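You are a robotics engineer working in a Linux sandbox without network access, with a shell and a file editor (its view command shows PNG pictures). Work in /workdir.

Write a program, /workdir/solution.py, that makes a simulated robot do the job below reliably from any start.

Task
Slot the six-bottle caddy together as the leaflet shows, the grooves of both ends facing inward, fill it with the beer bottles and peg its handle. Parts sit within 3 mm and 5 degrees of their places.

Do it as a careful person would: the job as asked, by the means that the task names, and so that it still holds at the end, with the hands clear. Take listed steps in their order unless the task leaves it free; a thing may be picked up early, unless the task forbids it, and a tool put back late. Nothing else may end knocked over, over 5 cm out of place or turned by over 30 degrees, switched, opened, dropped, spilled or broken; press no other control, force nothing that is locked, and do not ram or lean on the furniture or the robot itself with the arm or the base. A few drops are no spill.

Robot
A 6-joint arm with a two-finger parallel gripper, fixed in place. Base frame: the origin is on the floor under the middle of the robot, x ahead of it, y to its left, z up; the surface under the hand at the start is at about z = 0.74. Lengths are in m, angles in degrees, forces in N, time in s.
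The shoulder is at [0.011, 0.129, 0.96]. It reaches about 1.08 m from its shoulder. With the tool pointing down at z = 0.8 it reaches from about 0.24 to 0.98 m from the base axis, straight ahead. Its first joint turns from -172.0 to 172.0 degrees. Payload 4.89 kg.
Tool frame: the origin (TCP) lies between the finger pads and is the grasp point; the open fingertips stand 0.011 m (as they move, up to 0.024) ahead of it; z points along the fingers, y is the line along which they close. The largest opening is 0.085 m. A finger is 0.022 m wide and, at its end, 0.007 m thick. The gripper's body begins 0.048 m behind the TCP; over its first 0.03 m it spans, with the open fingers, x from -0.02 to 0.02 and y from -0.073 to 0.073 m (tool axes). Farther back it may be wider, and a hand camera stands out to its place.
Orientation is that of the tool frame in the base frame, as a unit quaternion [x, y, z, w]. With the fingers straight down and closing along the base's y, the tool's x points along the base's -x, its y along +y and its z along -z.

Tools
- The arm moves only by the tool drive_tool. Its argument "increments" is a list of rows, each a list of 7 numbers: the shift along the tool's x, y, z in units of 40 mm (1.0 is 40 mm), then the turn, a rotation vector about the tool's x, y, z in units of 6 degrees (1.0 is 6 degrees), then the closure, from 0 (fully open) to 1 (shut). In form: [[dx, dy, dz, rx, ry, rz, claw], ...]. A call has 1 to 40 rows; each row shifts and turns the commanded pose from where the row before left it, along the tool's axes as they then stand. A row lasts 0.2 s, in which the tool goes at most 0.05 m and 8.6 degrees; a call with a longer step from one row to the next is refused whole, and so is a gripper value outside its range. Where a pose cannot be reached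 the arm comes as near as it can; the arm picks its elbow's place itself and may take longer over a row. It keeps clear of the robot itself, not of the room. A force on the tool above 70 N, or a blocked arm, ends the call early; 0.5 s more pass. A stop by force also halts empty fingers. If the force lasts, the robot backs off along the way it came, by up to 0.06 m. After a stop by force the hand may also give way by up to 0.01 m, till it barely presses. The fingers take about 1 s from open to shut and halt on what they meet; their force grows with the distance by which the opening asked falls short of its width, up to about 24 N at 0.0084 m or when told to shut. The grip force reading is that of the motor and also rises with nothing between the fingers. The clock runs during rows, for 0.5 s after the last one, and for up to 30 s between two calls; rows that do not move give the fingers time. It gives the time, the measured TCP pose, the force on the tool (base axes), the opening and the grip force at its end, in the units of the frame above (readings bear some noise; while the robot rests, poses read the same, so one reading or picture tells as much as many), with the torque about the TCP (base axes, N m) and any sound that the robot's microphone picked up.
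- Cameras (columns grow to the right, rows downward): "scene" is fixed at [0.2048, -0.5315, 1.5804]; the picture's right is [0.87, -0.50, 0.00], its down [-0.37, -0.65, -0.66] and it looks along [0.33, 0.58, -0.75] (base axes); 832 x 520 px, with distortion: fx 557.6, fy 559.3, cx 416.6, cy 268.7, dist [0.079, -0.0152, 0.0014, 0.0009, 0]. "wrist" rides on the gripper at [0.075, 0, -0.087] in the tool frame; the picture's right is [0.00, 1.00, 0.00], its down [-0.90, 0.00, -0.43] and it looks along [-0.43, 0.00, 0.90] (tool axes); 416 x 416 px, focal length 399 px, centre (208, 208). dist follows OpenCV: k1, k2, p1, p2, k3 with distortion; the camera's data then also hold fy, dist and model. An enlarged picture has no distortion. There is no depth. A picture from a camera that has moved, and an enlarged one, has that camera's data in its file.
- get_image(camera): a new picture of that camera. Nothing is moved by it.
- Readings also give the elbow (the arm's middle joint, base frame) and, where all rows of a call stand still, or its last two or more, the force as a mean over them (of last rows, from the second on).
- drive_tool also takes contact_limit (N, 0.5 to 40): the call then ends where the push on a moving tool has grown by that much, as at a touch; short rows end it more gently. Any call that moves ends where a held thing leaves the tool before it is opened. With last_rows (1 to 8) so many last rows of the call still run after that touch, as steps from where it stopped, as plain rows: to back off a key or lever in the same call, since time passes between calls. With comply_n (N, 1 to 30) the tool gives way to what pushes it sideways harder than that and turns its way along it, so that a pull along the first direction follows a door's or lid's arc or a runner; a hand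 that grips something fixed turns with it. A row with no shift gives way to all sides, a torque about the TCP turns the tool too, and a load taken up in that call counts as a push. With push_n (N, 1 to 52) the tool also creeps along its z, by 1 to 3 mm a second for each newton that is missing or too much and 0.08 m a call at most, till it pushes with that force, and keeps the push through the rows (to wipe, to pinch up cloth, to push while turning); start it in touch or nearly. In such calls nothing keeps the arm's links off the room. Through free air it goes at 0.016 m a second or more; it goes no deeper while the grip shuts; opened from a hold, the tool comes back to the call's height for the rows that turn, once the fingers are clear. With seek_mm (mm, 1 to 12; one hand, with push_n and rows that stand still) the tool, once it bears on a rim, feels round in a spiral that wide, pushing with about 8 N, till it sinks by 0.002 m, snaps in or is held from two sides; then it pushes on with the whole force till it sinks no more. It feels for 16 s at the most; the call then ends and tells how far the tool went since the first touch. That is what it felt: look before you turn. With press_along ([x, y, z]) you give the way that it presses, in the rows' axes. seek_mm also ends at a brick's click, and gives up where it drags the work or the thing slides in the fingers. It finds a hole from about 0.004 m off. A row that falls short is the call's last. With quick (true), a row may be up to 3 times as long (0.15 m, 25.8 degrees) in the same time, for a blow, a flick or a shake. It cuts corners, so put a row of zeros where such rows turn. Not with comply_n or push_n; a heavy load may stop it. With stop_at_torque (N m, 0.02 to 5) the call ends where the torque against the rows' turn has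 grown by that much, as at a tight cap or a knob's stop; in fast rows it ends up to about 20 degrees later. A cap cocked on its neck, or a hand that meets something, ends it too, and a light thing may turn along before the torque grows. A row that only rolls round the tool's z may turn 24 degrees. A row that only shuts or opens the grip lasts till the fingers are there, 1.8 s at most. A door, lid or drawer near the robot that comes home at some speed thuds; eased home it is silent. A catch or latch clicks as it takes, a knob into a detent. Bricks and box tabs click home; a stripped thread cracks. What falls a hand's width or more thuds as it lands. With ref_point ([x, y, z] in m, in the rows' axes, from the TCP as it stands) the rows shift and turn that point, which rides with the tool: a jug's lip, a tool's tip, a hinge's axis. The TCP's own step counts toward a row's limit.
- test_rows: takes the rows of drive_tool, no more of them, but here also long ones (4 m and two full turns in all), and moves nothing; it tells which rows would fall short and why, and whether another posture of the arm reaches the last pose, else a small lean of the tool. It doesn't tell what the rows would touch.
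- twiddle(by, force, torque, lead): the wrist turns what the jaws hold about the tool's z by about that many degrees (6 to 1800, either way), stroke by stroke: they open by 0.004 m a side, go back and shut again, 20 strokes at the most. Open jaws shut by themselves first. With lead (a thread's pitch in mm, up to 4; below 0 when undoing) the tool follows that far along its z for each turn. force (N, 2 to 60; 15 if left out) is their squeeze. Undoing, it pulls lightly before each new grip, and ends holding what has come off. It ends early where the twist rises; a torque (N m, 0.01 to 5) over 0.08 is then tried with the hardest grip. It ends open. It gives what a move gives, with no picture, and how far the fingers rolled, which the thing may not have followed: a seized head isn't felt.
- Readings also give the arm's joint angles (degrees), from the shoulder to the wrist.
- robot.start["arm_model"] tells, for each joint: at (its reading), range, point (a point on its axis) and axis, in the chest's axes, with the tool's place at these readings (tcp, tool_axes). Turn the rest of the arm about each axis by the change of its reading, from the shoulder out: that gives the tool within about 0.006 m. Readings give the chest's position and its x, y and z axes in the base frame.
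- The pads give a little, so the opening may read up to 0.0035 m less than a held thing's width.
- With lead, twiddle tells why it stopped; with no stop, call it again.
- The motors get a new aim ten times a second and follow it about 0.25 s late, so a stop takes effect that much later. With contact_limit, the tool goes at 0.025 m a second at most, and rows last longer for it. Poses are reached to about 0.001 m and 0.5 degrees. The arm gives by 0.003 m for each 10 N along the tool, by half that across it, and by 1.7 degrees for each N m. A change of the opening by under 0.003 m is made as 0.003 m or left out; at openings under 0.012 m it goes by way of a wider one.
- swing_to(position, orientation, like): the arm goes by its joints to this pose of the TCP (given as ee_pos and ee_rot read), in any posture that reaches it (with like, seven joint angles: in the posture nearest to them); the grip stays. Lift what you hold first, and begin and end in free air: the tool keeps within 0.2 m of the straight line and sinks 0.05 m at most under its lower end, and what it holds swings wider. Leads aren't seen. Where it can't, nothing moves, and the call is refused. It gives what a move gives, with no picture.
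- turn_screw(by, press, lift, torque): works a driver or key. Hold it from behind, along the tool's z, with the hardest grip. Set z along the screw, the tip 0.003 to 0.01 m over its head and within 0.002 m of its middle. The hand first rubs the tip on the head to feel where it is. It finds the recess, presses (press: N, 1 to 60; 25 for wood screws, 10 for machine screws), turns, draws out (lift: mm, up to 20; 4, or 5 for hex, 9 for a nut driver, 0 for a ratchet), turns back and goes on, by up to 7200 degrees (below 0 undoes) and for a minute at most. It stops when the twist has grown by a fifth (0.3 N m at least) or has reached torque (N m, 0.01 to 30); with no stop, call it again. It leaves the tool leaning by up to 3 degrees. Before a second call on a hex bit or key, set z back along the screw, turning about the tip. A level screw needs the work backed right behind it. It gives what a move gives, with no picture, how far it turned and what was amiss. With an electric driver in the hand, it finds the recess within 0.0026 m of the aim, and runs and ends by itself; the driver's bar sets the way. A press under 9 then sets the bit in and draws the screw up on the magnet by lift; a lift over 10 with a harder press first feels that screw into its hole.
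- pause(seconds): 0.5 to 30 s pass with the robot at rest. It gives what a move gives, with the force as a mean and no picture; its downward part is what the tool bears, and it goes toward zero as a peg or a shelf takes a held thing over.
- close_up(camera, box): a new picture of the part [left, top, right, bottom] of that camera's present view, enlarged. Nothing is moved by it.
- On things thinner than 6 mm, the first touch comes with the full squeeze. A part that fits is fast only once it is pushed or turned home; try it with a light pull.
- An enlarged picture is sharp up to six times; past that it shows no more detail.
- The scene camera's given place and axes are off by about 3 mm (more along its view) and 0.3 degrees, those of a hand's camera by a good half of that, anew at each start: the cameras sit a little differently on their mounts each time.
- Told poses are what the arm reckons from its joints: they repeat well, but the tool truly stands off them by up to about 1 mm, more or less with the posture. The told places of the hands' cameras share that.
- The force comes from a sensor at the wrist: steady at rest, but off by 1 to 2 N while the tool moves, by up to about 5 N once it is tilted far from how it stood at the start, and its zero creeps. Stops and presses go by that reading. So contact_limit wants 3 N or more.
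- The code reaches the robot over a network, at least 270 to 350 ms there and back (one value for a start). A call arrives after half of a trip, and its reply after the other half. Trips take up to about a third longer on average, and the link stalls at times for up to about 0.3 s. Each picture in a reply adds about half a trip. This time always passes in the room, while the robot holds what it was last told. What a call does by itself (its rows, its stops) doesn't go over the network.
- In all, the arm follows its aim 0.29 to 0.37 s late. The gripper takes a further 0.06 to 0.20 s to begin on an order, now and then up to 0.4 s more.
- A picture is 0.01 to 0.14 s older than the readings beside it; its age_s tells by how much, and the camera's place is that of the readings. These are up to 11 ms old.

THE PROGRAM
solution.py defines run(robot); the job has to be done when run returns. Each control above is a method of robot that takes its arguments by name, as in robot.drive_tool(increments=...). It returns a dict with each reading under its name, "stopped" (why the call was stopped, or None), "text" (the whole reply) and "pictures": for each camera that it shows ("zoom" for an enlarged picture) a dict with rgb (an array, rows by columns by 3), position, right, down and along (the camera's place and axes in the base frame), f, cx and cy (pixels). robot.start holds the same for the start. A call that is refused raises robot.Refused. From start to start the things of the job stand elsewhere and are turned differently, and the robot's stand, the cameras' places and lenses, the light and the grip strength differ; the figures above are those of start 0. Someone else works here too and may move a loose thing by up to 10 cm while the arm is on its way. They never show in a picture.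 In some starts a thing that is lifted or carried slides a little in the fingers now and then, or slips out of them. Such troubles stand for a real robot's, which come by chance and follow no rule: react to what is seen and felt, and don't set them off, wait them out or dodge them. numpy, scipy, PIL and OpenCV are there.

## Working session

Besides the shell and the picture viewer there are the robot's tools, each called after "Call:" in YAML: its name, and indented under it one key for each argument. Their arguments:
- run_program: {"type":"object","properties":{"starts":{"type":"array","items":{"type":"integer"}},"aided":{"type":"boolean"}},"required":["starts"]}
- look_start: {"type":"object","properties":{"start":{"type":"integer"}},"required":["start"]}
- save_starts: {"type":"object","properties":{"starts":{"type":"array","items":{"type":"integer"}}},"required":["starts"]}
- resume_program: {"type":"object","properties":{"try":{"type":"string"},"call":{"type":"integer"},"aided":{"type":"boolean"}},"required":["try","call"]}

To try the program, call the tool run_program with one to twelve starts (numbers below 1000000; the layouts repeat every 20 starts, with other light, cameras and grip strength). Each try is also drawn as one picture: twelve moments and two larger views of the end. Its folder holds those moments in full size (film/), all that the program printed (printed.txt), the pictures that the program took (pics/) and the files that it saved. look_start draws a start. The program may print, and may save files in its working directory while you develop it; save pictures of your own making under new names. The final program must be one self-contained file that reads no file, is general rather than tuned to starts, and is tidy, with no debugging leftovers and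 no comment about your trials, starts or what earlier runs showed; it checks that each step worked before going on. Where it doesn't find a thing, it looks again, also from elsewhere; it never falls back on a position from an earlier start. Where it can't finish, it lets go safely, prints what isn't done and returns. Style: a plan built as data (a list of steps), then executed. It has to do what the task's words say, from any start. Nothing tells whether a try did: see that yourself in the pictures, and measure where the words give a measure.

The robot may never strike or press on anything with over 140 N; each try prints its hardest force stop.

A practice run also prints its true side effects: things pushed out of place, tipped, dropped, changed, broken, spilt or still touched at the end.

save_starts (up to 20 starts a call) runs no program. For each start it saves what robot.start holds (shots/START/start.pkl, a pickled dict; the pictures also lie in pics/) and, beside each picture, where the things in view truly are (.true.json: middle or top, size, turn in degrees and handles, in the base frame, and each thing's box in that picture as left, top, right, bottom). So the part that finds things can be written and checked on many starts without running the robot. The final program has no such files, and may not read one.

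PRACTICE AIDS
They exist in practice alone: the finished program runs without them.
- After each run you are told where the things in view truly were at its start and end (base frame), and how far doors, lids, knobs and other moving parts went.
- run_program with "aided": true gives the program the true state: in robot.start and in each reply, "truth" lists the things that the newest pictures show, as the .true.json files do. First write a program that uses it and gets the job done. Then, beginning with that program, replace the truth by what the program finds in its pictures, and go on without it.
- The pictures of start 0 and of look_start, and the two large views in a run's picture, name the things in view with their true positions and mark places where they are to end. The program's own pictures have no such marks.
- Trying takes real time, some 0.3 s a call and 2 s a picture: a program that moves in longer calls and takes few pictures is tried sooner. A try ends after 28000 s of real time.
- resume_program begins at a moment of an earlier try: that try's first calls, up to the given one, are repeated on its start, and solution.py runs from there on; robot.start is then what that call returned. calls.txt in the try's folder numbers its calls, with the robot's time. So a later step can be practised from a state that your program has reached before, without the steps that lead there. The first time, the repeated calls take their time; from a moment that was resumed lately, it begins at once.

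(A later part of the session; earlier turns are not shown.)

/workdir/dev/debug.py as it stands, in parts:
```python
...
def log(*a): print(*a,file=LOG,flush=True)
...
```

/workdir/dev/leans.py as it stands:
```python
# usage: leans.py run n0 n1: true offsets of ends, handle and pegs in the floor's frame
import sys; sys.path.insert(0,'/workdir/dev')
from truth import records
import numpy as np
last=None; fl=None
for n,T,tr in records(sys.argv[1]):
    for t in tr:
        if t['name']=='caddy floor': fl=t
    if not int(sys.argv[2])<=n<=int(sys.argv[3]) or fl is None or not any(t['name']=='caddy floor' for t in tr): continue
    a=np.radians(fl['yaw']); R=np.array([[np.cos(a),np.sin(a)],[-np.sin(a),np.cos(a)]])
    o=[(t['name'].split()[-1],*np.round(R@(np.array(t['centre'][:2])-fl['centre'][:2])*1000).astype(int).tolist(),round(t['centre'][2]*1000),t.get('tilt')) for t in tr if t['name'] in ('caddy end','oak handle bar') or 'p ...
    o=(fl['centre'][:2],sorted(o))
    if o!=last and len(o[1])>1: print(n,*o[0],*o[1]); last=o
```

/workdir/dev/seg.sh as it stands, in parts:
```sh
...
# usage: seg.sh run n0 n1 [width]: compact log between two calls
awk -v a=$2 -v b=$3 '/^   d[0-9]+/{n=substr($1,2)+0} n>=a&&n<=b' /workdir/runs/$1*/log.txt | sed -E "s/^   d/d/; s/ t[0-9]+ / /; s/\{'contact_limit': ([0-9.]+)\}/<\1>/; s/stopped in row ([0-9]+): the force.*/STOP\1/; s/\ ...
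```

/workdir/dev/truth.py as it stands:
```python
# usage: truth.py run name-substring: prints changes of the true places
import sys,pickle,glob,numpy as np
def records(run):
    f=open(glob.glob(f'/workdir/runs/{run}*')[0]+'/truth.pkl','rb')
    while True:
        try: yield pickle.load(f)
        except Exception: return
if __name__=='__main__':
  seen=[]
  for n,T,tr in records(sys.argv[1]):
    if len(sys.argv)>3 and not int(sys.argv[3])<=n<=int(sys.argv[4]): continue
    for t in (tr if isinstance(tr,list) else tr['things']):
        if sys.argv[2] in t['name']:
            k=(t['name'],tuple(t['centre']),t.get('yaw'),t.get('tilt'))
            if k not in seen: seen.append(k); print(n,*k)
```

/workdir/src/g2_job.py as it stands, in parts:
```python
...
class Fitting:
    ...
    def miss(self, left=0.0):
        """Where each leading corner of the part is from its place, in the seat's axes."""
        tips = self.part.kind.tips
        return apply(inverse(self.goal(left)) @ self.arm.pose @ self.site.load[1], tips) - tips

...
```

View /workdir/view/p.png

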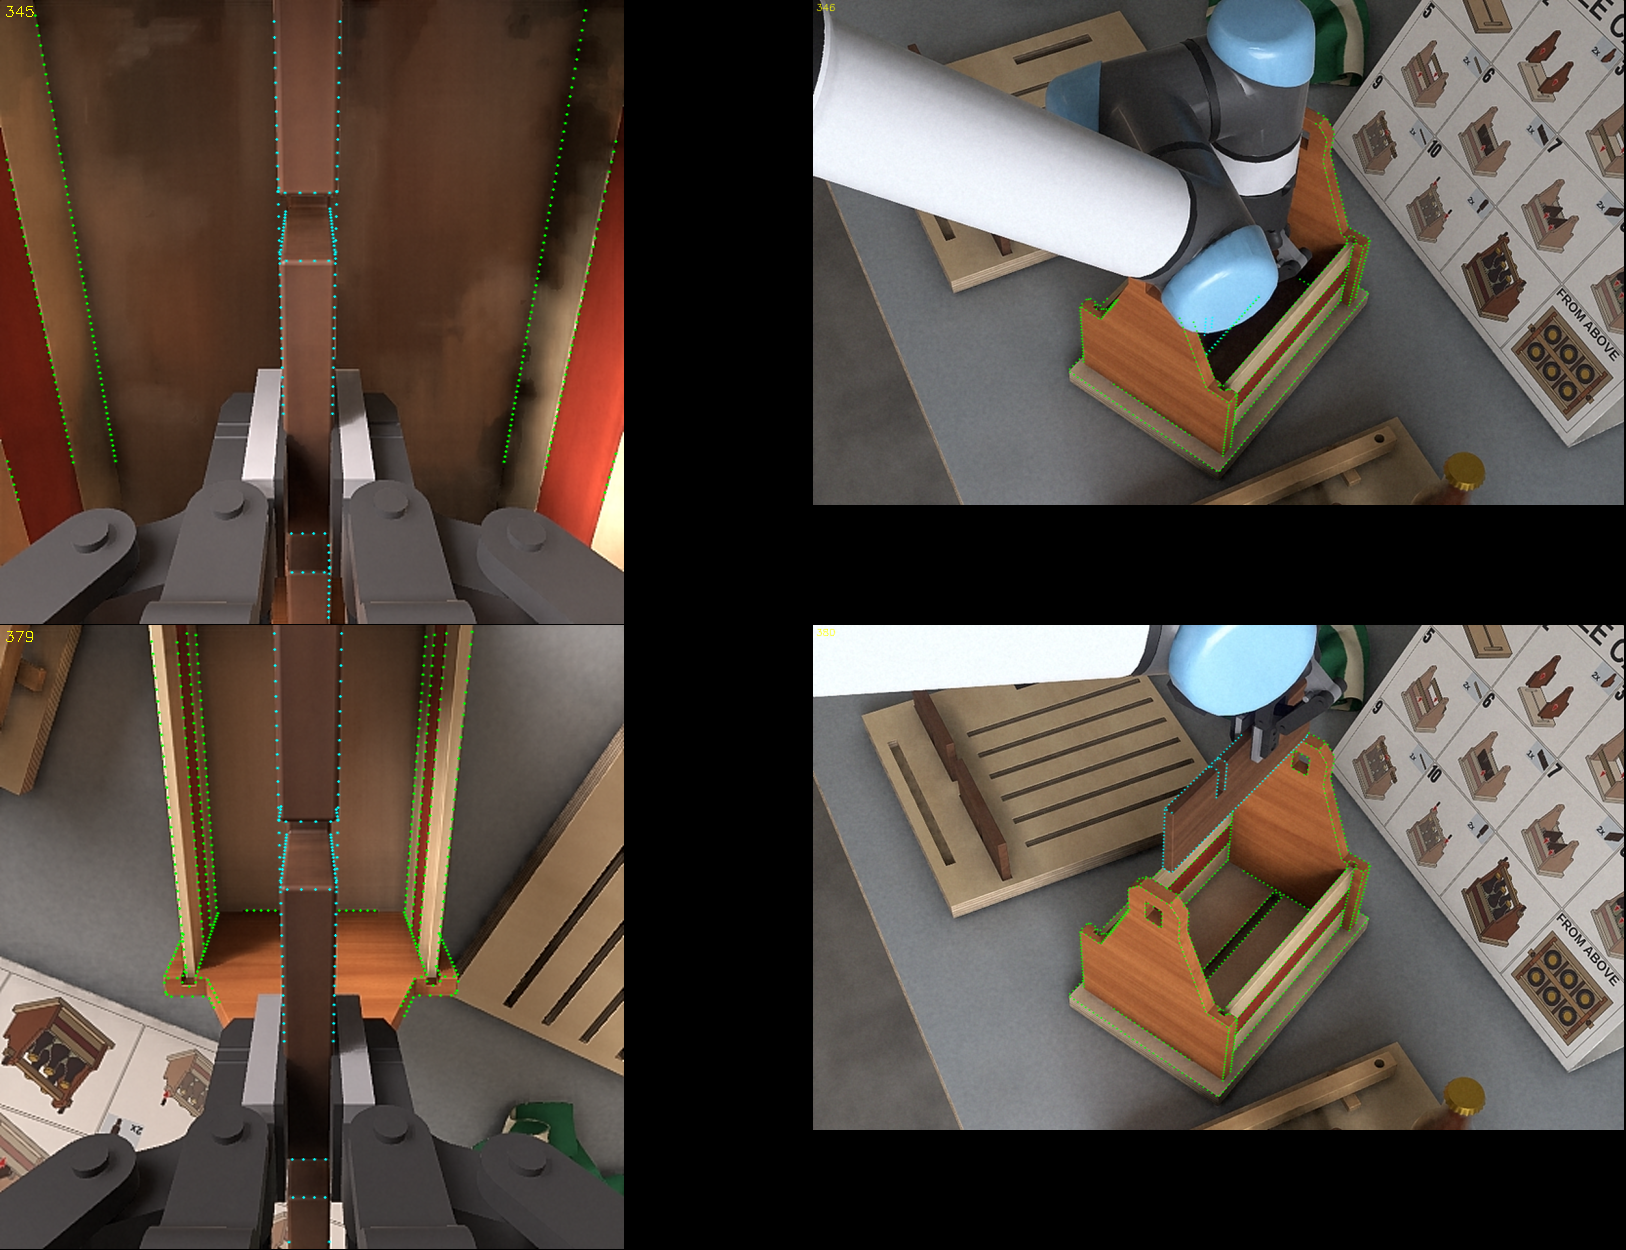

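```bash
cd /workdir; cat > /tmp/a.py <<'E'
import re,glob,numpy as np
np.set_printoptions(precision=2,suppress=True,linewidth=200)
def nums(s): return np.array([float(x) for x in re.findall(r'-?\d+\.?\d*(?:e-?\d+)?',s)])
for R in sorted(glob.glob('runs/03[01]*')):
    L=open(R+'/log.txt').read(); 
    if 'STEP 9 ' not in L: continue
    seg=L[L.index('STEP 9 '):]; seg=seg[:seg.index('STEP 10')] if 'STEP 10' in seg else seg
    pl=[l for l in seg.split('\n') if 'placed' in l]
    if not pl: continue
    b=re.findall(r'\[([^\]]*)\]',pl[-1]); placed,floor=nums(b[0]),nums(b[1])
    h=np.radians(floor[5]); Rz=np.array([[np.cos(h),np.sin(h),0],[-np.sin(h),np.cos(h),0],[0,0,1]])
    print(R[-10:],'placed',placed[[0,1,5]],'floor',floor[[0,1,5]],'taps',len(re.findall(r'feel \[\d',seg)))
    d=[];k=0
    for l in seg.split('\n'):
        if l.startswith('   d'):
            b=re.findall(r'\[([^\]]*)\]',l); d.append([nums(x) for x in b[:3]])
        if 'feel' in l and 'level 6' in l:
            b=re.findall(r'\[([^\]]*)\]',l); miss,felt=nums(b[1]),nums(b[2]); k+=1
            ys=miss[[1,4]]+felt[1]+np.radians(felt[5])*np.array([-93,93])
            if k<=6 and R[-2:]!='60' or not b[0]: print('    ',b[0] or 'IN','x %.1f'%(miss[0]+felt[0]),'y',ys,'z',miss[[2,5]],'F',Rz@(d[-1][1]-d[-2][1]),'M',Rz@(d[-1][2]-d[-2][2]),'tcp',(Rz@(d[-1][0]-floor[:3]))[0].round())
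E
python3 /tmp/a.py
```

```text
30_start40 placed [ 0.45 -0.56  0.13] floor [626.61  85.54  26.98] taps 0
     IN x 0.1 y [-0.22 -0.01] z [3.48 3.46] F [ 0.48 -1.26  0.5 ] M [-0.12 -0.04 -0.06] tcp 16.0
30_start42 placed [ 0.14  0.02 -0.01] floor [706.8   78.65  92.57] taps 0
     IN x 0.2 y [ 0.09 -0.19] z [2.82 2.72] F [-0.  -0.1  1. ] M [-0.01 -0.02  0.02] tcp -14.0
30_start53 placed [ 0.07 -0.3   0.06] floor [591.86 140.97  -3.84] taps 0
     IN x -0.1 y [ 0.3  -0.09] z [2.22 2.88] F [-1.24  0.62 -0.8 ] M [-0.    0.02  0.01] tcp 13.0
31_start42 placed [-0.34  0.16  0.07] floor [706.64  78.8   92.63] taps 3
     0 x 0.0 y [ 0.5  -0.15] z [4.25 4.56] F [ 1.78 -0.38  2.9 ] M [-0.02 -0.08  0.01] tcp -14.0
     0 x -0.3 y [-0.47 -0.57] z [6.91 5.6 ] F [-0.05  1.1   6.3 ] M [ 0.24 -0.05  0.01] tcp -15.0
     1 x 0.6 y [-0.63 -0.18] z [6.64 5.24] F [-1.64  1.28  5.9 ] M [0.32 0.01 0.05] tcp -15.0
     IN x -0.6 y [0.45 0.37] z [3.77 2.62] F [0.31 0.29 0.9 ] M [ 0.04 -0.01 -0.01] tcp -14.0
31_start44 placed [-0.27 -0.28  0.03] floor [748.15 139.15  92.71] taps 0
     IN x -0.5 y [ 0.5  -0.06] z [2.83 3.68] F [-0.39  0.12  0.  ] M [0.02 0.02 0.  ] tcp -14.0
31_start60 placed [-0.51 -0.84  0.05] floor [630.72  86.08  27.03] taps 41
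     IN x -1.2 y [-0.54 -0.45] z [3.13 2.79] F [-0.63 -0.13  0.5 ] M [ 0.   -0.01  0.  ] tcp 13.0
31_start61 placed [ 0.13 -0.42  0.09] floor [763.81 197.86   8.36] taps 0
     IN x -0.1 y [-0.59 -0.41] z [3.82 2.88] F [-0.17 -0.48  0.2 ] M [-0.05 -0.    0.01] tcp 16.0
31_start62 placed [-0.31  0.38  0.12] floor [706.49  78.81  92.59] taps 1
     0 x -0.2 y [ 0.34 -0.14] z [4.19 4.54] F [2.74 0.78 4.8 ] M [ 0.11 -0.23 -0.03] tcp -13.0
     IN x -0.5 y [0.59 0.41] z [3.53 3.67] F [ 0.68 -0.53  0.1 ] M [ 0.01 -0.02  0.02] tcp -13.0
31_start63 placed [-0.56 -0.77  0.02] floor [653.24  70.83  16.15] taps 34
     1 x 0.5 y [-0.4   0.39] z [5.23 5.79] F [ 0.33 -0.3   4.8 ] M [ 0.05 -0.14 -0.02] tcp 15.0
     0 x -0.3 y [-0.94 -0.58] z [3.74 4.09] F [-2.95  0.23  3.6 ] M [0.05 0.28 0.03] tcp 15.0
     0 x 0.1 y [-0.22 -0.19] z [6.98 5.54] F [ 0.8  -0.13  7.7 ] M [ 0.04  0.25 -0.02] tcp 16.0
     1 x -0.7 y [0.11 0.54] z [6.8  5.57] F [ 2.33 -0.57  7.3 ] M [-0.03 -0.02  0.03] tcp 15.0
     1 x 1.4 y [-0.79 -0.37] z [3.42 4.59] F [-0.8 -0.6  3. ] M [-0.06 -0.21  0.  ] tcp 16.0
     0 x 0.7 y [0.46 0.7 ] z [7.28 5.57] F [ 0.2  -0.37  7.  ] M [-0.05  0.29  0.01] tcp 16.0
     IN x -1.1 y [-0.65 -0.65] z [3.2  2.69] F [-0.33 -0.42  0.1 ] M [ 0.04  0.01 -0.01] tcp 14.0
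31_start64 placed [-0.01 -0.49  0.11] floor [749.54 140.16  92.72] taps 2
     1 x 0.0 y [0.44 0.39] z [6.25 6.57] F [0.59 1.87 9.2 ] M [0.34 0.01 0.03] tcp -15.0
     0 x -0.0 y [-0.62  0.28] z [2.93 4.83] F [0.66 1.27 4.2 ] M [ 0.28 -0.01 -0.09] tcp -14.0
     IN x 0.0 y [-0.21 -0.24] z [3.05 4.92] F [1.22 0.34 2.5 ] M [-0.   -0.08 -0.05] tcp -14.0
31_start65 placed [-0.19 -0.59  0.07] floor [759.47 100.57   1.83] taps 4
     0 x -0.0 y [-0.39 -0.08] z [3.59 3.87] F [-1.61 -0.35  2.  ] M [-0.14  0.12  0.  ] tcp 14.0
     0 x -0.2 y [-0.19  0.17] z [5.2  5.25] F [-1.72 -0.55  5.9 ] M [-0.02  0.2   0.01] tcp 14.0
     0 x 0.7 y [ 0.5  -0.23] z [5.93 5.04] F [-0.11 -0.2   6.4 ] M [0.03 0.18 0.01] tcp 15.0
     0 x -0.9 y [0.3  0.63] z [5.54 5.37] F [-0.5   0.12  5.  ] M [0.04 0.18 0.03] tcp 13.0
     IN x -0.5 y [-1.03 -0.58] z [3.5  2.97] F [ 0.08 -0.5   0.4 ] M [ 0.05  0.04 -0.01] tcp 14.0
31_start66 placed [-1.04  0.36  0.05] floor [610.53 131.2   87.57] taps 3
     0 x -0.1 y [-0.4 -0.4] z [4.63 5.2 ] F [-1.75  1.23  5.7 ] M [0.24 0.05 0.01] tcp 15.0
     0 x -0.2 y [ 0.45 -0.2 ] z [4.2  4.59] F [-2.37 -0.8   3.6 ] M [-0.16  0.12 -0.07] tcp 14.0
     0 x -0.7 y [-0.7  -0.86] z [7.   6.38] F [0.74 1.43 8.9 ] M [ 0.3   0.03 -0.01] tcp 15.0
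     IN x -1.1 y [ 0.21 -0.04] z [3.21 3.82] F [-0.18 -0.41  0.1 ] M [-0.07 -0.03 -0.02] tcp 14.0
31_start67 placed [ 0.1   0.41 -0.13] floor [642.43 181.76  81.12] taps 1
     0 x 0.1 y [-0.18 -0.43] z [8.22 5.23] F [0.79 2.05 9.9 ] M [ 0.32  0.28 -0.05] tcp 15.0
     IN x -0.2 y [0.51 0.22] z [2.97 3.36] F [0.01 0.61 0.1 ] M [ 0.22 -0.05  0.05] tcp 13.0
31_start71 placed [-0.28  0.26  0.15] floor [758.59  32.61  84.51] taps 6
     0 x -0.4 y [0.52 0.81] z [8.6  7.66] F [ 3.65  1.76 11.  ] M [ 0.37 -0.42  0.02] tcp -14.0
     1 x 1.2 y [0.71 0.54] z [7.17 6.86] F [-1.57  1.66  9.1 ] M [ 0.42  0.2  -0.05] tcp -16.0
     0 x -0.9 y [-0.09 -0.28] z [7.93 6.66] F [0.75 1.58 8.9 ] M [ 0.26 -0.07 -0.02] tcp -14.0
     1 x 0.6 y [0.31 0.66] z [7.28 5.89] F [-1.4   1.98  8.6 ] M [ 0.49  0.16 -0.01] tcp -16.0
     0 x 0.5 y [0.58 0.27] z [10.83 10.04] F [ 0.65  1.57 14.2 ] M [ 0.39 -0.28  0.02] tcp -16.0
     0 x -0.4 y [1.01 0.81] z [6.61 6.17] F [0.61 1.97 6.1 ] M [ 0.37 -0.17  0.01] tcp -16.0
     IN x -1.1 y [-0.12  0.36] z [3.59 3.06] F [0.57 0.36 1.2 ] M [-0.04 -0.02  0.  ] tcp -15.0
31_start73 placed [ 0.72 -0.93 -0.02] floor [590.9  143.54  -4.38] taps 10
     0 x -0.2 y [0.11 0.28] z [6.58 6.46] F [0.68 1.66 8.1 ] M [0.15 0.03 0.02] tcp 15.0
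     0 x 0.4 y [ 0.1  -0.18] z [6.39 6.66] F [-1.76 -0.64  7.4 ] M [-0.03  0.33 -0.01] tcp 15.0
     0 x -0.4 y [-0.94 -0.31] z [5.43 3.24] F [ 1.01 -0.12  4.  ] M [-0.03  0.11  0.03] tcp 15.0
     0 x 0.9 y [-0.56 -0.34] z [5.15 5.93] F [-4.3  -0.23  6.3 ] M [-0.05  0.4  -0.01] tcp 15.0
     0 x -0.9 y [0.59 0.39] z [6.46 6.58] F [-2.17 -0.47  8.8 ] M [-0.08  0.35 -0.01] tcp 14.0
     1 x -0.6 y [-0.79 -0.78] z [2.76 2.54] F [0.86 0.57 0.3 ] M [ 0.05 -0.1   0.  ] tcp 14.0
     IN x 0.5 y [-1.37 -0.4 ] z [2.25 2.07] F [-0.61  0.05  0.3 ] M [ 0.    0.   -0.02] tcp 15.0
```

```bash
cd /workdir; cat > dev/taps.py <<'E'
import re,glob,sys
for R in sorted(glob.glob(f'/workdir/runs/{sys.argv[1]}*')):
    L=open(R+'/log.txt').read().split('STEP ')[1:]
    print(R.split('/')[-1].ljust(14),' '.join('%2d'%len(re.findall(r'feel \[\d',s)) for s in L))
print(' '*14,' '.join('%2d'%i for i in range(22)))
E
python3 dev/taps.py 03; grep -rn "seek" --include=*.py . | grep -v "^./runs" | head
```

```text
030_start40     0  0 14  0  0  0  0  0  0  0  0  0  0
030_start42     0  0  1  0  1  0  0  0  0  0  0 37  0  0  0  0  0
030_start44     0  0  0  0  0  0  0  0  0  0
030_start53     0  0  5  0  0  0  0  1  0  0  0  0  0  0  0  0  0  0  0  3  6  0
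031_start42     0  0  0  0  0  0  0  0  0  3  0  0  0  0  0  0  0  0  0  0  0  0
031_start44     0  0  0  0  0  0  0  0  0  0  0  0  0  0  0  0  0  0  0  0  0  0
031_start60     0  0  2  0  0  0  0  0  0 41  0  0  0  0  0  0  0  0  0 13  1  0
031_start61     0  1  0  0  0  0  0  0  0  0  0  0  0  0  0  0  0  0  0  1 14  0
031_start62     0  0  0  5  0  0  0  0  0  1  0  0  0  0  0  0  0  0  9  1  0
031_start63     0  0  0  0  0  0  0  0  0 34  0  0  0  0  0  0  0  0  0  0  0
031_start64     0  0  0  0  0  0  0  0  0  2  0  0  0  0  0  0  0  0  0  0  0  0
031_start65     0  0  0  0  0  0  0  0  0  4  0  0  0  0  0  0  0  0  0  1  0  0
031_start66     0  0  0  0  0  0  0  0  0  3  0  0  0  0  0  0  0  0  0  9
031_start67     0  2  0  0  0  0  0  0  0  1  0  0  0  0  0  0  0  0  0  0  0  1
031_start71     0  0  2  0  0  3  0  0  0  6  0  0  0  0  0  0  0  0  0  3  0  0
031_start73     0  0  1  0  0  0  0  0  0 10  0  0  0  0  0  0  0  0  1  3  0  0
                0  1  2  3  4  5  6  7  8  9 10 11 12 13 14 15 16 17 18 19 20 21
```

```bash
cd /workdir; awk '/^STEP 18/{p=1} /^TROUBLE/{if(p)exit} p' runs/031_start66/log.txt | grep -vE "^   d.*r[45] .*w14.[0-9] *$" | sed -E "s/^   d/d/; s/ t[0-9]+ / /; s/\{'contact_limit': ([0-9.]+)\}/<\1>/; s/stopped in row ([0-9]+): the force.*/STOP\1/; s/\[ +/[/g; s/ +\]/]/g; s/ +/ /g; s/array//g" | cut -c1-200 | head -90
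```

```text
STEP 18 handle, first end call 583 real 992 cpu 66
 choose [571.74 -38.19 789.89] grip [0] roll -24
d584 r1 [575.2 65.1 971.3] F [-0.3 -0.5 0.5] M [-0.01 -0.02 -0.] w25.5 
d585 r29 [522.1 -39.3 836.2] F [0.6 -0.1 1.9] M [-0.03 -0.04 0.02] w25.5 
 fit [586, 587] [-1.54 0.12 -0.74 -0.02 0.01 0.02] sup [0.8 0.66] [275 481] 0.1s
 fit [586, 587] [-1.54 0.11 -0.75 -0.02 0.01 0.02] sup [0.79 0.66] [275 481] 0.2s
 fit [588] [-0.01 -0. -0.03 0. 0. -0.] sup [0.98] [244] 0.0s
d589 r9 [538.6 -38.2 794.] F [0.8 -0.2 2.2] M [-0.03 -0.04 0.01] w25.5 <6> 
 fit [590] [0.07 -0.01 -0.19 0. 0. -0.01] sup [0.99] [223] 0.0s
d591 r1 [538.5 -38.2 794.] F [0.8 -0.1 2.5] M [-0.02 -0.05 -0.01] w14.7 
d592 r6 [538.4 -37.9 814.1] F [0.6 -0.1 1.3] M [-0.02 0.03 -0.02] w14.7 
d594 r19 [569.1 -124.8 1007.6] F [0.8 -0.1 1.3] M [-0.01 0.05 0.02] w14.7 
 fit [595, 596] [-0.28 0.71 -0.18 -0. 0.01 -0.12] [-0.07 -0.24 0. -0. 0.23 -0.1] sup [0.96 0.96 0.94 0.88] [73 118 185 174] 0.2s
d597 r24 [600. -153.3 951.2] F [0.9 0. -0.5] M [-0.03 -0. 0.01] w14.7 
 fit [598, 599] [-0.08 -0.36 -0.11 -0. -0. 0.05] [0.04 -0.18 0.02 0. 0.02 0.08] sup [0.96 0.91 0.98 0.] [65 131 184 0] 0.2s
 align 600 [0.09 0.1 0.17]
d601 r2 [601.1 -137. 951.] F [1. -1. -0.4] M [-0.03 -0.05 -0.06] w14.7 
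d602 r2 [601.8 -131.6 951.6] F [0.6 -2.6 1.] M [-0.1 0. -0.01] w14.7 
d603 r2 [602.2 -124.3 951.8] F [0.4 -0.4 0.3] M [0.12 0.01 0.] w14.7 
 feel [] level 238.6 left 222.9 miss [-222.94 0.22 1.34] felt [0. 0. 0. 0. 0. 0.]
d604 r31 [605.1 -44.3 951.3] F [0.5 0.1 2.8] M [0.43 0.07 0.05] w14.7 <5> STOP23
d605 r11 [606.1 -26.5 951.6] F [0.2 -0.9 3.1] M [0.34 0.06 0.02] w14.7 <5> STOP7
d606 r6 [606.4 -4.5 952.] F [0. -2.6 6.5] M [0.25 0.07 0.02] w14.7 <5> 
 advance 102.3 -> 103.1
 fit [607, 608] [-0.06 0.24 0.23 -0. -0. 0.04] [-0.01 0.03 0. -0.01 -0.12 -0.] [0.12 -0.19 0.04 0.03 0.81 -0.01] [0.4 -0.09 -0.1 0. 0.38 0.08] sup [0.94 0.93 0. 0.87 0.93 0.93 0.97 0.04] [91 186 0 35 
 holes [12.18 215.21] left 102.94708702081945 [([-0.07, 0.35, -0.33, -0.01, -3.19, -0.04]), ([0.18, -0.36, -0.3 , 0.03, 3.66, -0.05])]
d609 r5 [607.2 7.5 952.1] F [0.2 -3. 5.7] M [0.11 0.03 0.01] w14.7 <4> 
 fit [610, 611] [-0.33 -0.04 0.09 -0. -0. 0.04] [0. 0.02 0. -0.01 0.03 -0.] [0.03 -0.3 0.05 0. 0.53 -0.1] [0.38 -0.05 -0.12 0. 0.37 0.06] sup [0.91 0.96 0. 0.7 0.95 0.87 0.97 0.06] [72 210 0 24 186 75
 holes [-0.41 202.69] left 91.14079360998679 [([-0.32, 0.04, 0.13, -0.01, -2.88, -0.04]), ([0.36, -0.2 , 0.18, 0. , 3.35, -0.14])]
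d612 r1 [607.2 7.7 952.1] F [0.5 -0.4 0.2] M [0.01 -0.01 -0.01] w26.0 
d613 r6 [605.6 -10.4 990.8] F [0.5 0. -0.1] M [0.02 0.01 -0.02] w26.0 
STEP 19 handle, second end call 613 real 1060 cpu 71
 fit [616, 617] [0.1 -0.03 0.44 0. 0. -0.1] [0. 0.1 0. -0.03 0.04 -0.01] [0.21 -0. 0. -0. 0.16 -0.06] [-0.17 0.02 0. 0. -0.03 0.] sup [0.96 0.98 0.72 0.76 0.94 0.89 0.95 0.43] [85 290 40 14 184 105 21
 holes [8.06 221.22] [-109.23 -0.51 0.92 -0.01 3.23 0.54] [([0.1 , -0.11, -0.34, -0.03, -3.06, 0.09]), ([0.11, -0.15, -0.35, -0. , 0.13, 0.04])]
d618 r40 [609.9 90.3 996.6] F [-0.1 0. 0.7] M [-0.03 -0.01 0.01] w26.0 
d619 r1 [609.9 90.2 997.] F [0.2 0.2 0.7] M [-0.02 -0.01 0.01] w26.0 
 fit [620] [-0.2 -0.79 0. 0. -0.01 -0.44] sup [0.69] [145] 0.0s
d621 r9 [610.3 87. 951.9] F [0.2 0.1 0.8] M [-0.02 -0.02 0.01] w26.0 <6> 
 fit [622] [0.58 -0.37 -0.03 0. 0.05 0.1] sup [0.83] [138] 0.0s
d623 r1 [610.2 87.1 952.1] F [0.3 0.2 0.8] M [-0.04 -0.04 0.01] w15.2 
 fit [624, 625] [0.64 -0.71 0.11 0. 0. 0.02] [0. -0.01 -0. 0.01 -0.07 0.01] [0.11 -0.43 0. 0.1 0.18 0.02] [0.04 -0.43 0.01 0. 0.09 0.07] sup [0.79 0.98 0. 0.82 0.86 0.94 0.78 0.49] [118 345 0 117 60 1
d626 r6 [609.4 86.2 954.7] F [-0.5 -0.1 1.7] M [-0.06 0.08 -0.02] w15.2 
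 align 627 [0.17 0.36 -0.12]
d628 r18 [611.7 155.2 953.9] F [0.2 -1.8 -1.1] M [-0.07 -0.08 -0.] w14.7 <4.0> STOP18
 advance 39.0 -> 40.8
 fit [629, 630] [0.33 0.16 0.15 -0. 0. -0.03] [-0.15 -0.01 -0. -0. -0.32 -0.01] [0.09 0.06 0. 0.01 0.23 -0.03] [0.2 -0.45 0.03 0. 0.1 -0.] sup [0.77 0.98 0.94 0.91 0. 0.96 0.79 0.45] [154 350 82 134 0
 align 632 [0.1 0.25 -0.15]
d633 r2 [612.9 163.4 954.3] F [-1.4 -7.7 -1.1] M [-0.94 0.24 0.08] w14.7 
 feel [0] level 34.0 left 32.8 miss [-32.8 -0.06 -0.35] felt [0. 0. 0. 0. 0. 0.]
d634 r3 [612.8 159.1 954.1] F [0. -3.6 -1.2] M [-0.26 0.05 -0.01] w14.7 
 fit [635, 636] [2.12 0.14 -0.13 0. 0. -0.05] [-0.1 0.05 -0. -0.02 -0.27 -0.02] [-0.01 -0.04 0. 0.01 0.02 -0.] [0.23 -0.48 0.01 0. 0.11 0.] sup [0.71 0.89 0.84 0.9 0. 0.96 0.79 0.44] [121 328 87 135 0
 fit [635, 636] [2.4 0.13 -0.13 0. 0.01 -0.05] [-0.12 0.08 -0. -0.02 -0.24 -0.01] [-0.06 -0.09 0. 0.02 -0.07 0.] [0.82 -0.44 0.02 0. 0.38 -0.04] sup [0.75 0.86 0.86 0.92 0. 0.96 0.73 0.44] [118 328 84
 align 640 [-0.36 0.13 0.45]
d641 r2 [613.4 164.8 955.2] F [-1.7 -8.5 -1.4] M [-1.13 0.29 0.08] w14.7 
 feel [0] level 34.0 left 33.5 miss [-33.55 -0.12 0.28] felt [-0. -0.49 0.34 -0. 0. 0.]
d642 r2 [613.5 161.7 955.2] F [-0.8 -4.9 -1.1] M [-0.48 0.15 0.05] w14.7 
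 fit [643, 644] [0.79 -0.03 -0.49 0.01 0. -0.06] [-0.01 0.01 -0. 0. -0.53 0.04] [-0.05 -0.21 0.01 0.04 -0.13 -0.01] [0.27 -0.46 0.02 0. 0.03 -0.03] sup [0.63 0.92 0.88 0.71 0. 0.89 0.8 0.45] [123 329 
 fit [643, 644] [1.67 0.01 -0.58 0.01 0.01 -0.04] [-0.02 0.06 -0. -0. -0.54 0.02] [-0.11 -0.21 0.01 0.05 -0.41 0.02] [0.91 -0.42 0.05 0. 0.34 -0.07] sup [0.63 0.87 0.88 0.81 0. 0.82 0.7 0.59] [116 328
 align 646 [0.12 -0.31 -0.05]
d647 r2 [613.9 166.2 953.1] F [-1.1 -9.2 -1.2] M [-1.27 0.16 0.01] w14.7 
 feel [0] level 34.0 left 32.9 miss [-32.94 -0.34 -0.64] felt [-0. -0.63 -0.79 0.17 0. 0.]
d648 r3 [614. 162.2 953.3] F [-0.7 -4.2 -0.7] M [-0.61 0.15 -0.02] w14.7 
 fit [649, 650] [0.25 0.11 -0.36 0.01 0. 0.03] [-0.02 -0.09 0. 0.01 -0.25 -0.03] [-0.06 -0.15 0. 0.04 -0.28 0.01] [0.21 -0.46 0.04 0. 0.16 -0.03] sup [0.61 0.88 0.79 0.65 0. 0.95 0.79 0.44] [148 352 8
 fit [649, 650] [0.23 0.09 -0.33 0.01 0. 0.02] [-0.01 -0.08 0. 0.01 -0.28 -0.] [-0.09 -0.17 0. 0.04 -0.43 0.02] [0.88 -0.42 0.04 0. 0.46 -0.07] sup [0.62 0.88 0.78 0.63 0. 0.88 0.71 0.39] [145 352 89 
 align 653 [0.26 0.06 -0.23]
d654 r2 [612.6 166.6 953.4] F [-0.2 -7.8 -1.] M [-1.15 0.06 0.07] w14.7 
 feel [0] level 34.0 left 32.9 miss [-32.9 -0.15 -0.31] felt [-0. 0.38 -0.88 0.03 0. 0.]
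d655 r3 [612.4 161.8 953.5] F [-0.6 -3.3 -0.4] M [-0.51 0.08 0.02] w14.7 
 fit [656, 657] [0.59 -0.16 -0.14 0.01 0.01 -0.05] [0.05 0.01 -0. 0.01 -0.02 0.01] [-0.07 -0.13 0. 0.02 -0.04 0.02] [0.12 -0.46 0. 0. -0.04 -0.04] sup [0.65 0.94 0.79 0.69 0. 0.96 0.8 0.47] [126 327 8
 fit [656, 657] [0.59 -0.14 -0.15 0.01 0.01 -0.07] [0.08 0.01 -0. 0.01 -0.03 0.02] [-0.11 -0.11 -0. 0.01 -0.2 0.04] [0.31 -0.46 0.07 0. 0.52 -0.03] sup [0.66 0.94 0.79 0.76 0. 0.97 0.8 0.46] [126 327 
 align 658 [0.75 0.3 -0.15]
d659 r2 [612.4 167. 954.2] F [-0.7 -7.4 -1.4] M [-0.95 0.09 0.05] w14.7 
 feel [0] level 34.0 left 33.0 miss [-33.04 -0.05 -0.53] felt [-0. 0.77 0.38 -0.16 0. 0.]
d660 r2 [612.3 163. 954.4] F [-0.1 -3.3 -0.9] M [-0.33 0.1 0.] w14.7 
 fit [661, 662] [0.25 -0.08 0.04 0. 0. 0.04] [0.04 -0.07 -0. 0.02 -0.19 0.03] [-0.12 -0.15 0. 0.02 -0.19 0.04] [0.15 -0.46 0.05 0. 0.13 -0.04] sup [0.66 0.87 0.73 0.71 0. 0.95 0.76 0.46] [154 355 94 1
 fit [661, 662] [1.15 -0.04 -0.01 0.01 0.01 -0.05] [0.05 -0.08 -0. 0.03 -0.21 0.02] [-0.14 -0.16 -0. 0.02 -0.26 0.04] [1.04 -0.45 0.08 0. 0.51 -0.05] sup [0.67 0.87 0.71 0.7 0. 0.95 0.77 0.47] [123 32
 align 664 [-0.25 -0.36 0.22]
d665 r2 [614.1 167.6 954.8] F [-0.8 -7.1 -0.3] M [-0.88 0.17 0.04] w14.7 
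 feel [0] level 34.0 left 32.6 miss [-32.56 -0.26 -0.15] felt [-0. -0.72 0.29 0.07 0. 0.]
d666 r3 [614.4 162.9 955.] F [-0.8 -2.5 -0.5] M [-0.25 0.15 0.02] w14.7 
 fit [667, 668] [0.83 -0.26 -0.37 0.01 0. -0.12] [-0. -0. -0. 0.01 -0.24 -0.03] [-0.08 -0.17 0. 0.03 -0.16 0.02] [0.12 -0.47 0.06 0. 0.17 -0.02] sup [0.7 0.75 0.69 0.7 0. 0.87 0.8 0.45] [124 326 82 13
 fit [667, 668] [0.84 -0.28 -0.37 0.01 0. -0.13] [0.01 0.02 -0. 0.01 -0.28 -0.02] [-0.09 -0.15 0. 0.03 -0.27 0.03] [0.18 -0.47 0.06 0. 0.21 -0.03] sup [0.62 0.71 0.68 0.71 0. 0.77 0.8 0.43] [121 328 8
 align 670 [0.24 -0.24 0.13]
d671 r2 [613.5 168.4 955.] F [-0.3 -6.6 -0.6] M [-0.83 0.11 0.03] w14.7 
 feel [0] level 34.0 left 32.7 miss [-32.67 -0.05 -0.54] felt [0. 0.24 1.22 -0.21 0. 0.]
d672 r3 [613.1 164. 955.] F [0.8 -2.7 -0.6] M [-0.19 -0.06 -0.] w14.7 
 fit [673, 674] [-0.27 0.23 0.13 0. -0. -0.16] [-0.04 -0.21 -0. 0.03 -0.17 0.] [-0.12 -0.11 -0. 0.01 -0.13 0.03] [-0.74 -0.46 0.1 0. 0.32 -0.03] sup [0.75 0.83 0.66 0.69 0. 0.95 0.78 0.49] [157 353 96
 fit [673, 674] [0.11 0.24 0.06 0. -0. -0.05] [-0.04 -0.11 -0. 0.02 -0.54 -0.13] [-0.11 -0.13 -0. 0.01 -0.16 0.04] [1.08 -0.47 0.06 0. 0.38 -0.03] sup [0.74 0.86 0.51 0.66 0. 0.96 0.76 0.45] [154 354 
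 align 682 [-0.41 0.12 -0.04]
d683 r2 [613.8 170. 953.8] F [-0.1 -6.1 -0.1] M [-0.95 0.01 0.02] w14.7 
```

```bash
cd /workdir; python3 dev/show.py 031_start66 629 630 635 636; python3 dev/leans.py 031_start66 605 700 | head -20
```

```text
607 0.612 0.131 ('end', -107, 1, 852, 3) ('end', 97, -1, 852, 3)
614 0.612 0.131 ('end', -107, 1, 852, 3) ('end', 102, 0, 852, 0)
627 0.612 0.131 ('end', -107, 1, 852, 2) ('end', 102, -1, 852, 0)
629 0.612 0.131 ('end', -108, 1, 852, 3) ('end', 100, -2, 852, 2)
630 0.612 0.131 ('end', -108, 1, 852, 3) ('end', 99, -2, 852, 2)
635 0.612 0.131 ('end', -110, 1, 852, 5) ('end', 101, 0, 852, 1)
643 0.612 0.131 ('end', -112, 1, 852, 5) ('end', 100, -1, 853, 1)
649 0.612 0.132 ('end', -111, 1, 853, 5) ('end', 102, 0, 852, 0)
650 0.612 0.132 ('end', -112, 1, 853, 5) ('end', 102, 0, 852, 0)
656 0.612 0.132 ('end', -111, 2, 853, 5) ('end', 102, -1, 852, 0)
661 0.612 0.132 ('end', -112, 2, 854, 6) ('end', 101, -1, 852, 1)
667 0.612 0.132 ('end', -112, 2, 854, 5) ('end', 101, 0, 852, 1)
673 0.612 0.133 ('end', -112, 2, 854, 6) ('end', 102, -1, 852, 1)
676 0.612 0.133 ('end', -111, 2, 855, 5) ('end', 102, -1, 852, 0)
680 0.612 0.133 ('end', -111, 0, 855, 5) ('end', 102, 0, 852, 0)
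685 0.612 0.133 ('end', -112, 0, 855, 6) ('end', 103, 0, 852, 0)
686 0.612 0.133 ('end', -112, 0, 855, 6) ('end', 102, 0, 852, 0)
690 0.612 0.133 ('end', -112, 0, 855, 5) ('end', 103, 0, 852, 1)
691 0.612 0.133 ('end', -112, 1, 855, 5) ('end', 103, 0, 852, 0)
693 0.606 0.097 ('end', -104, -1, 852, 1) ('end', 116, -1, 853, 8)
```

View /workdir/view/p.png

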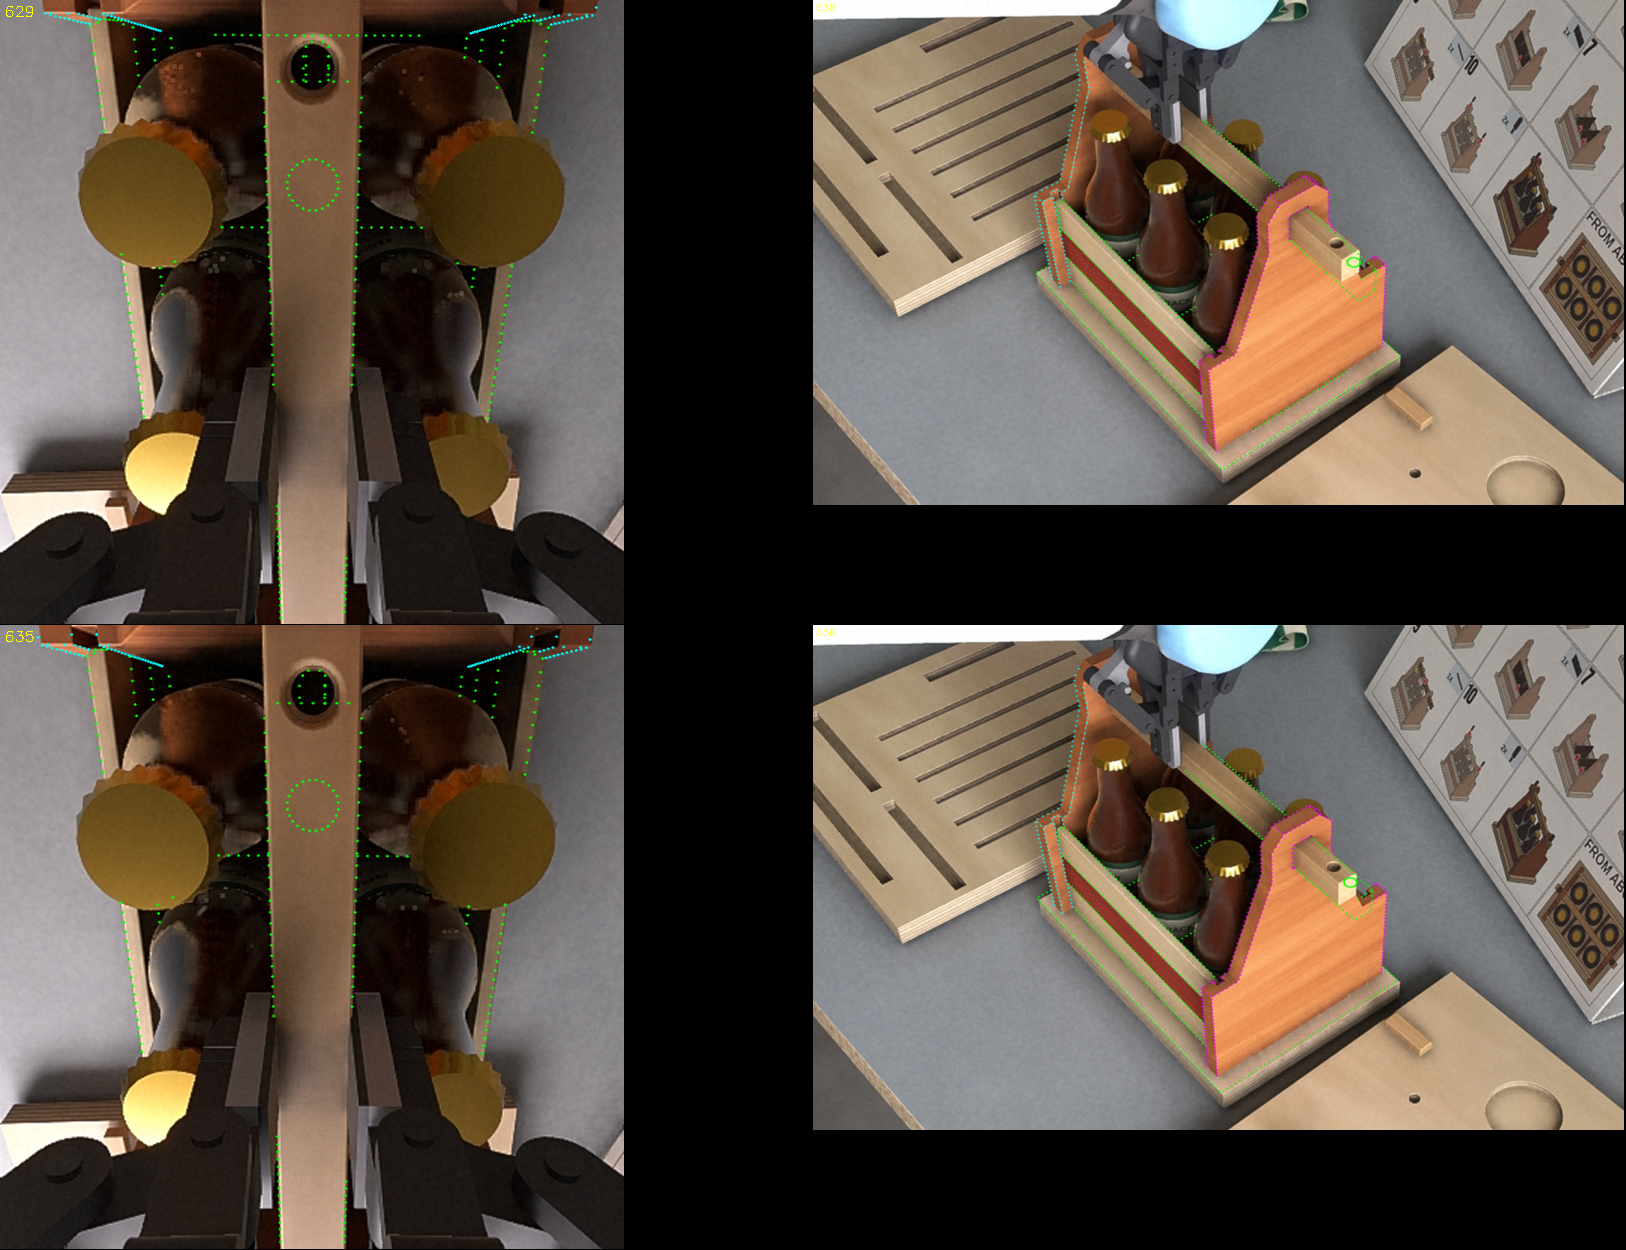

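```bash
cd /workdir; python3 dev/show.py 031_start66 616 617 620 622
```

```text
(no output)
```

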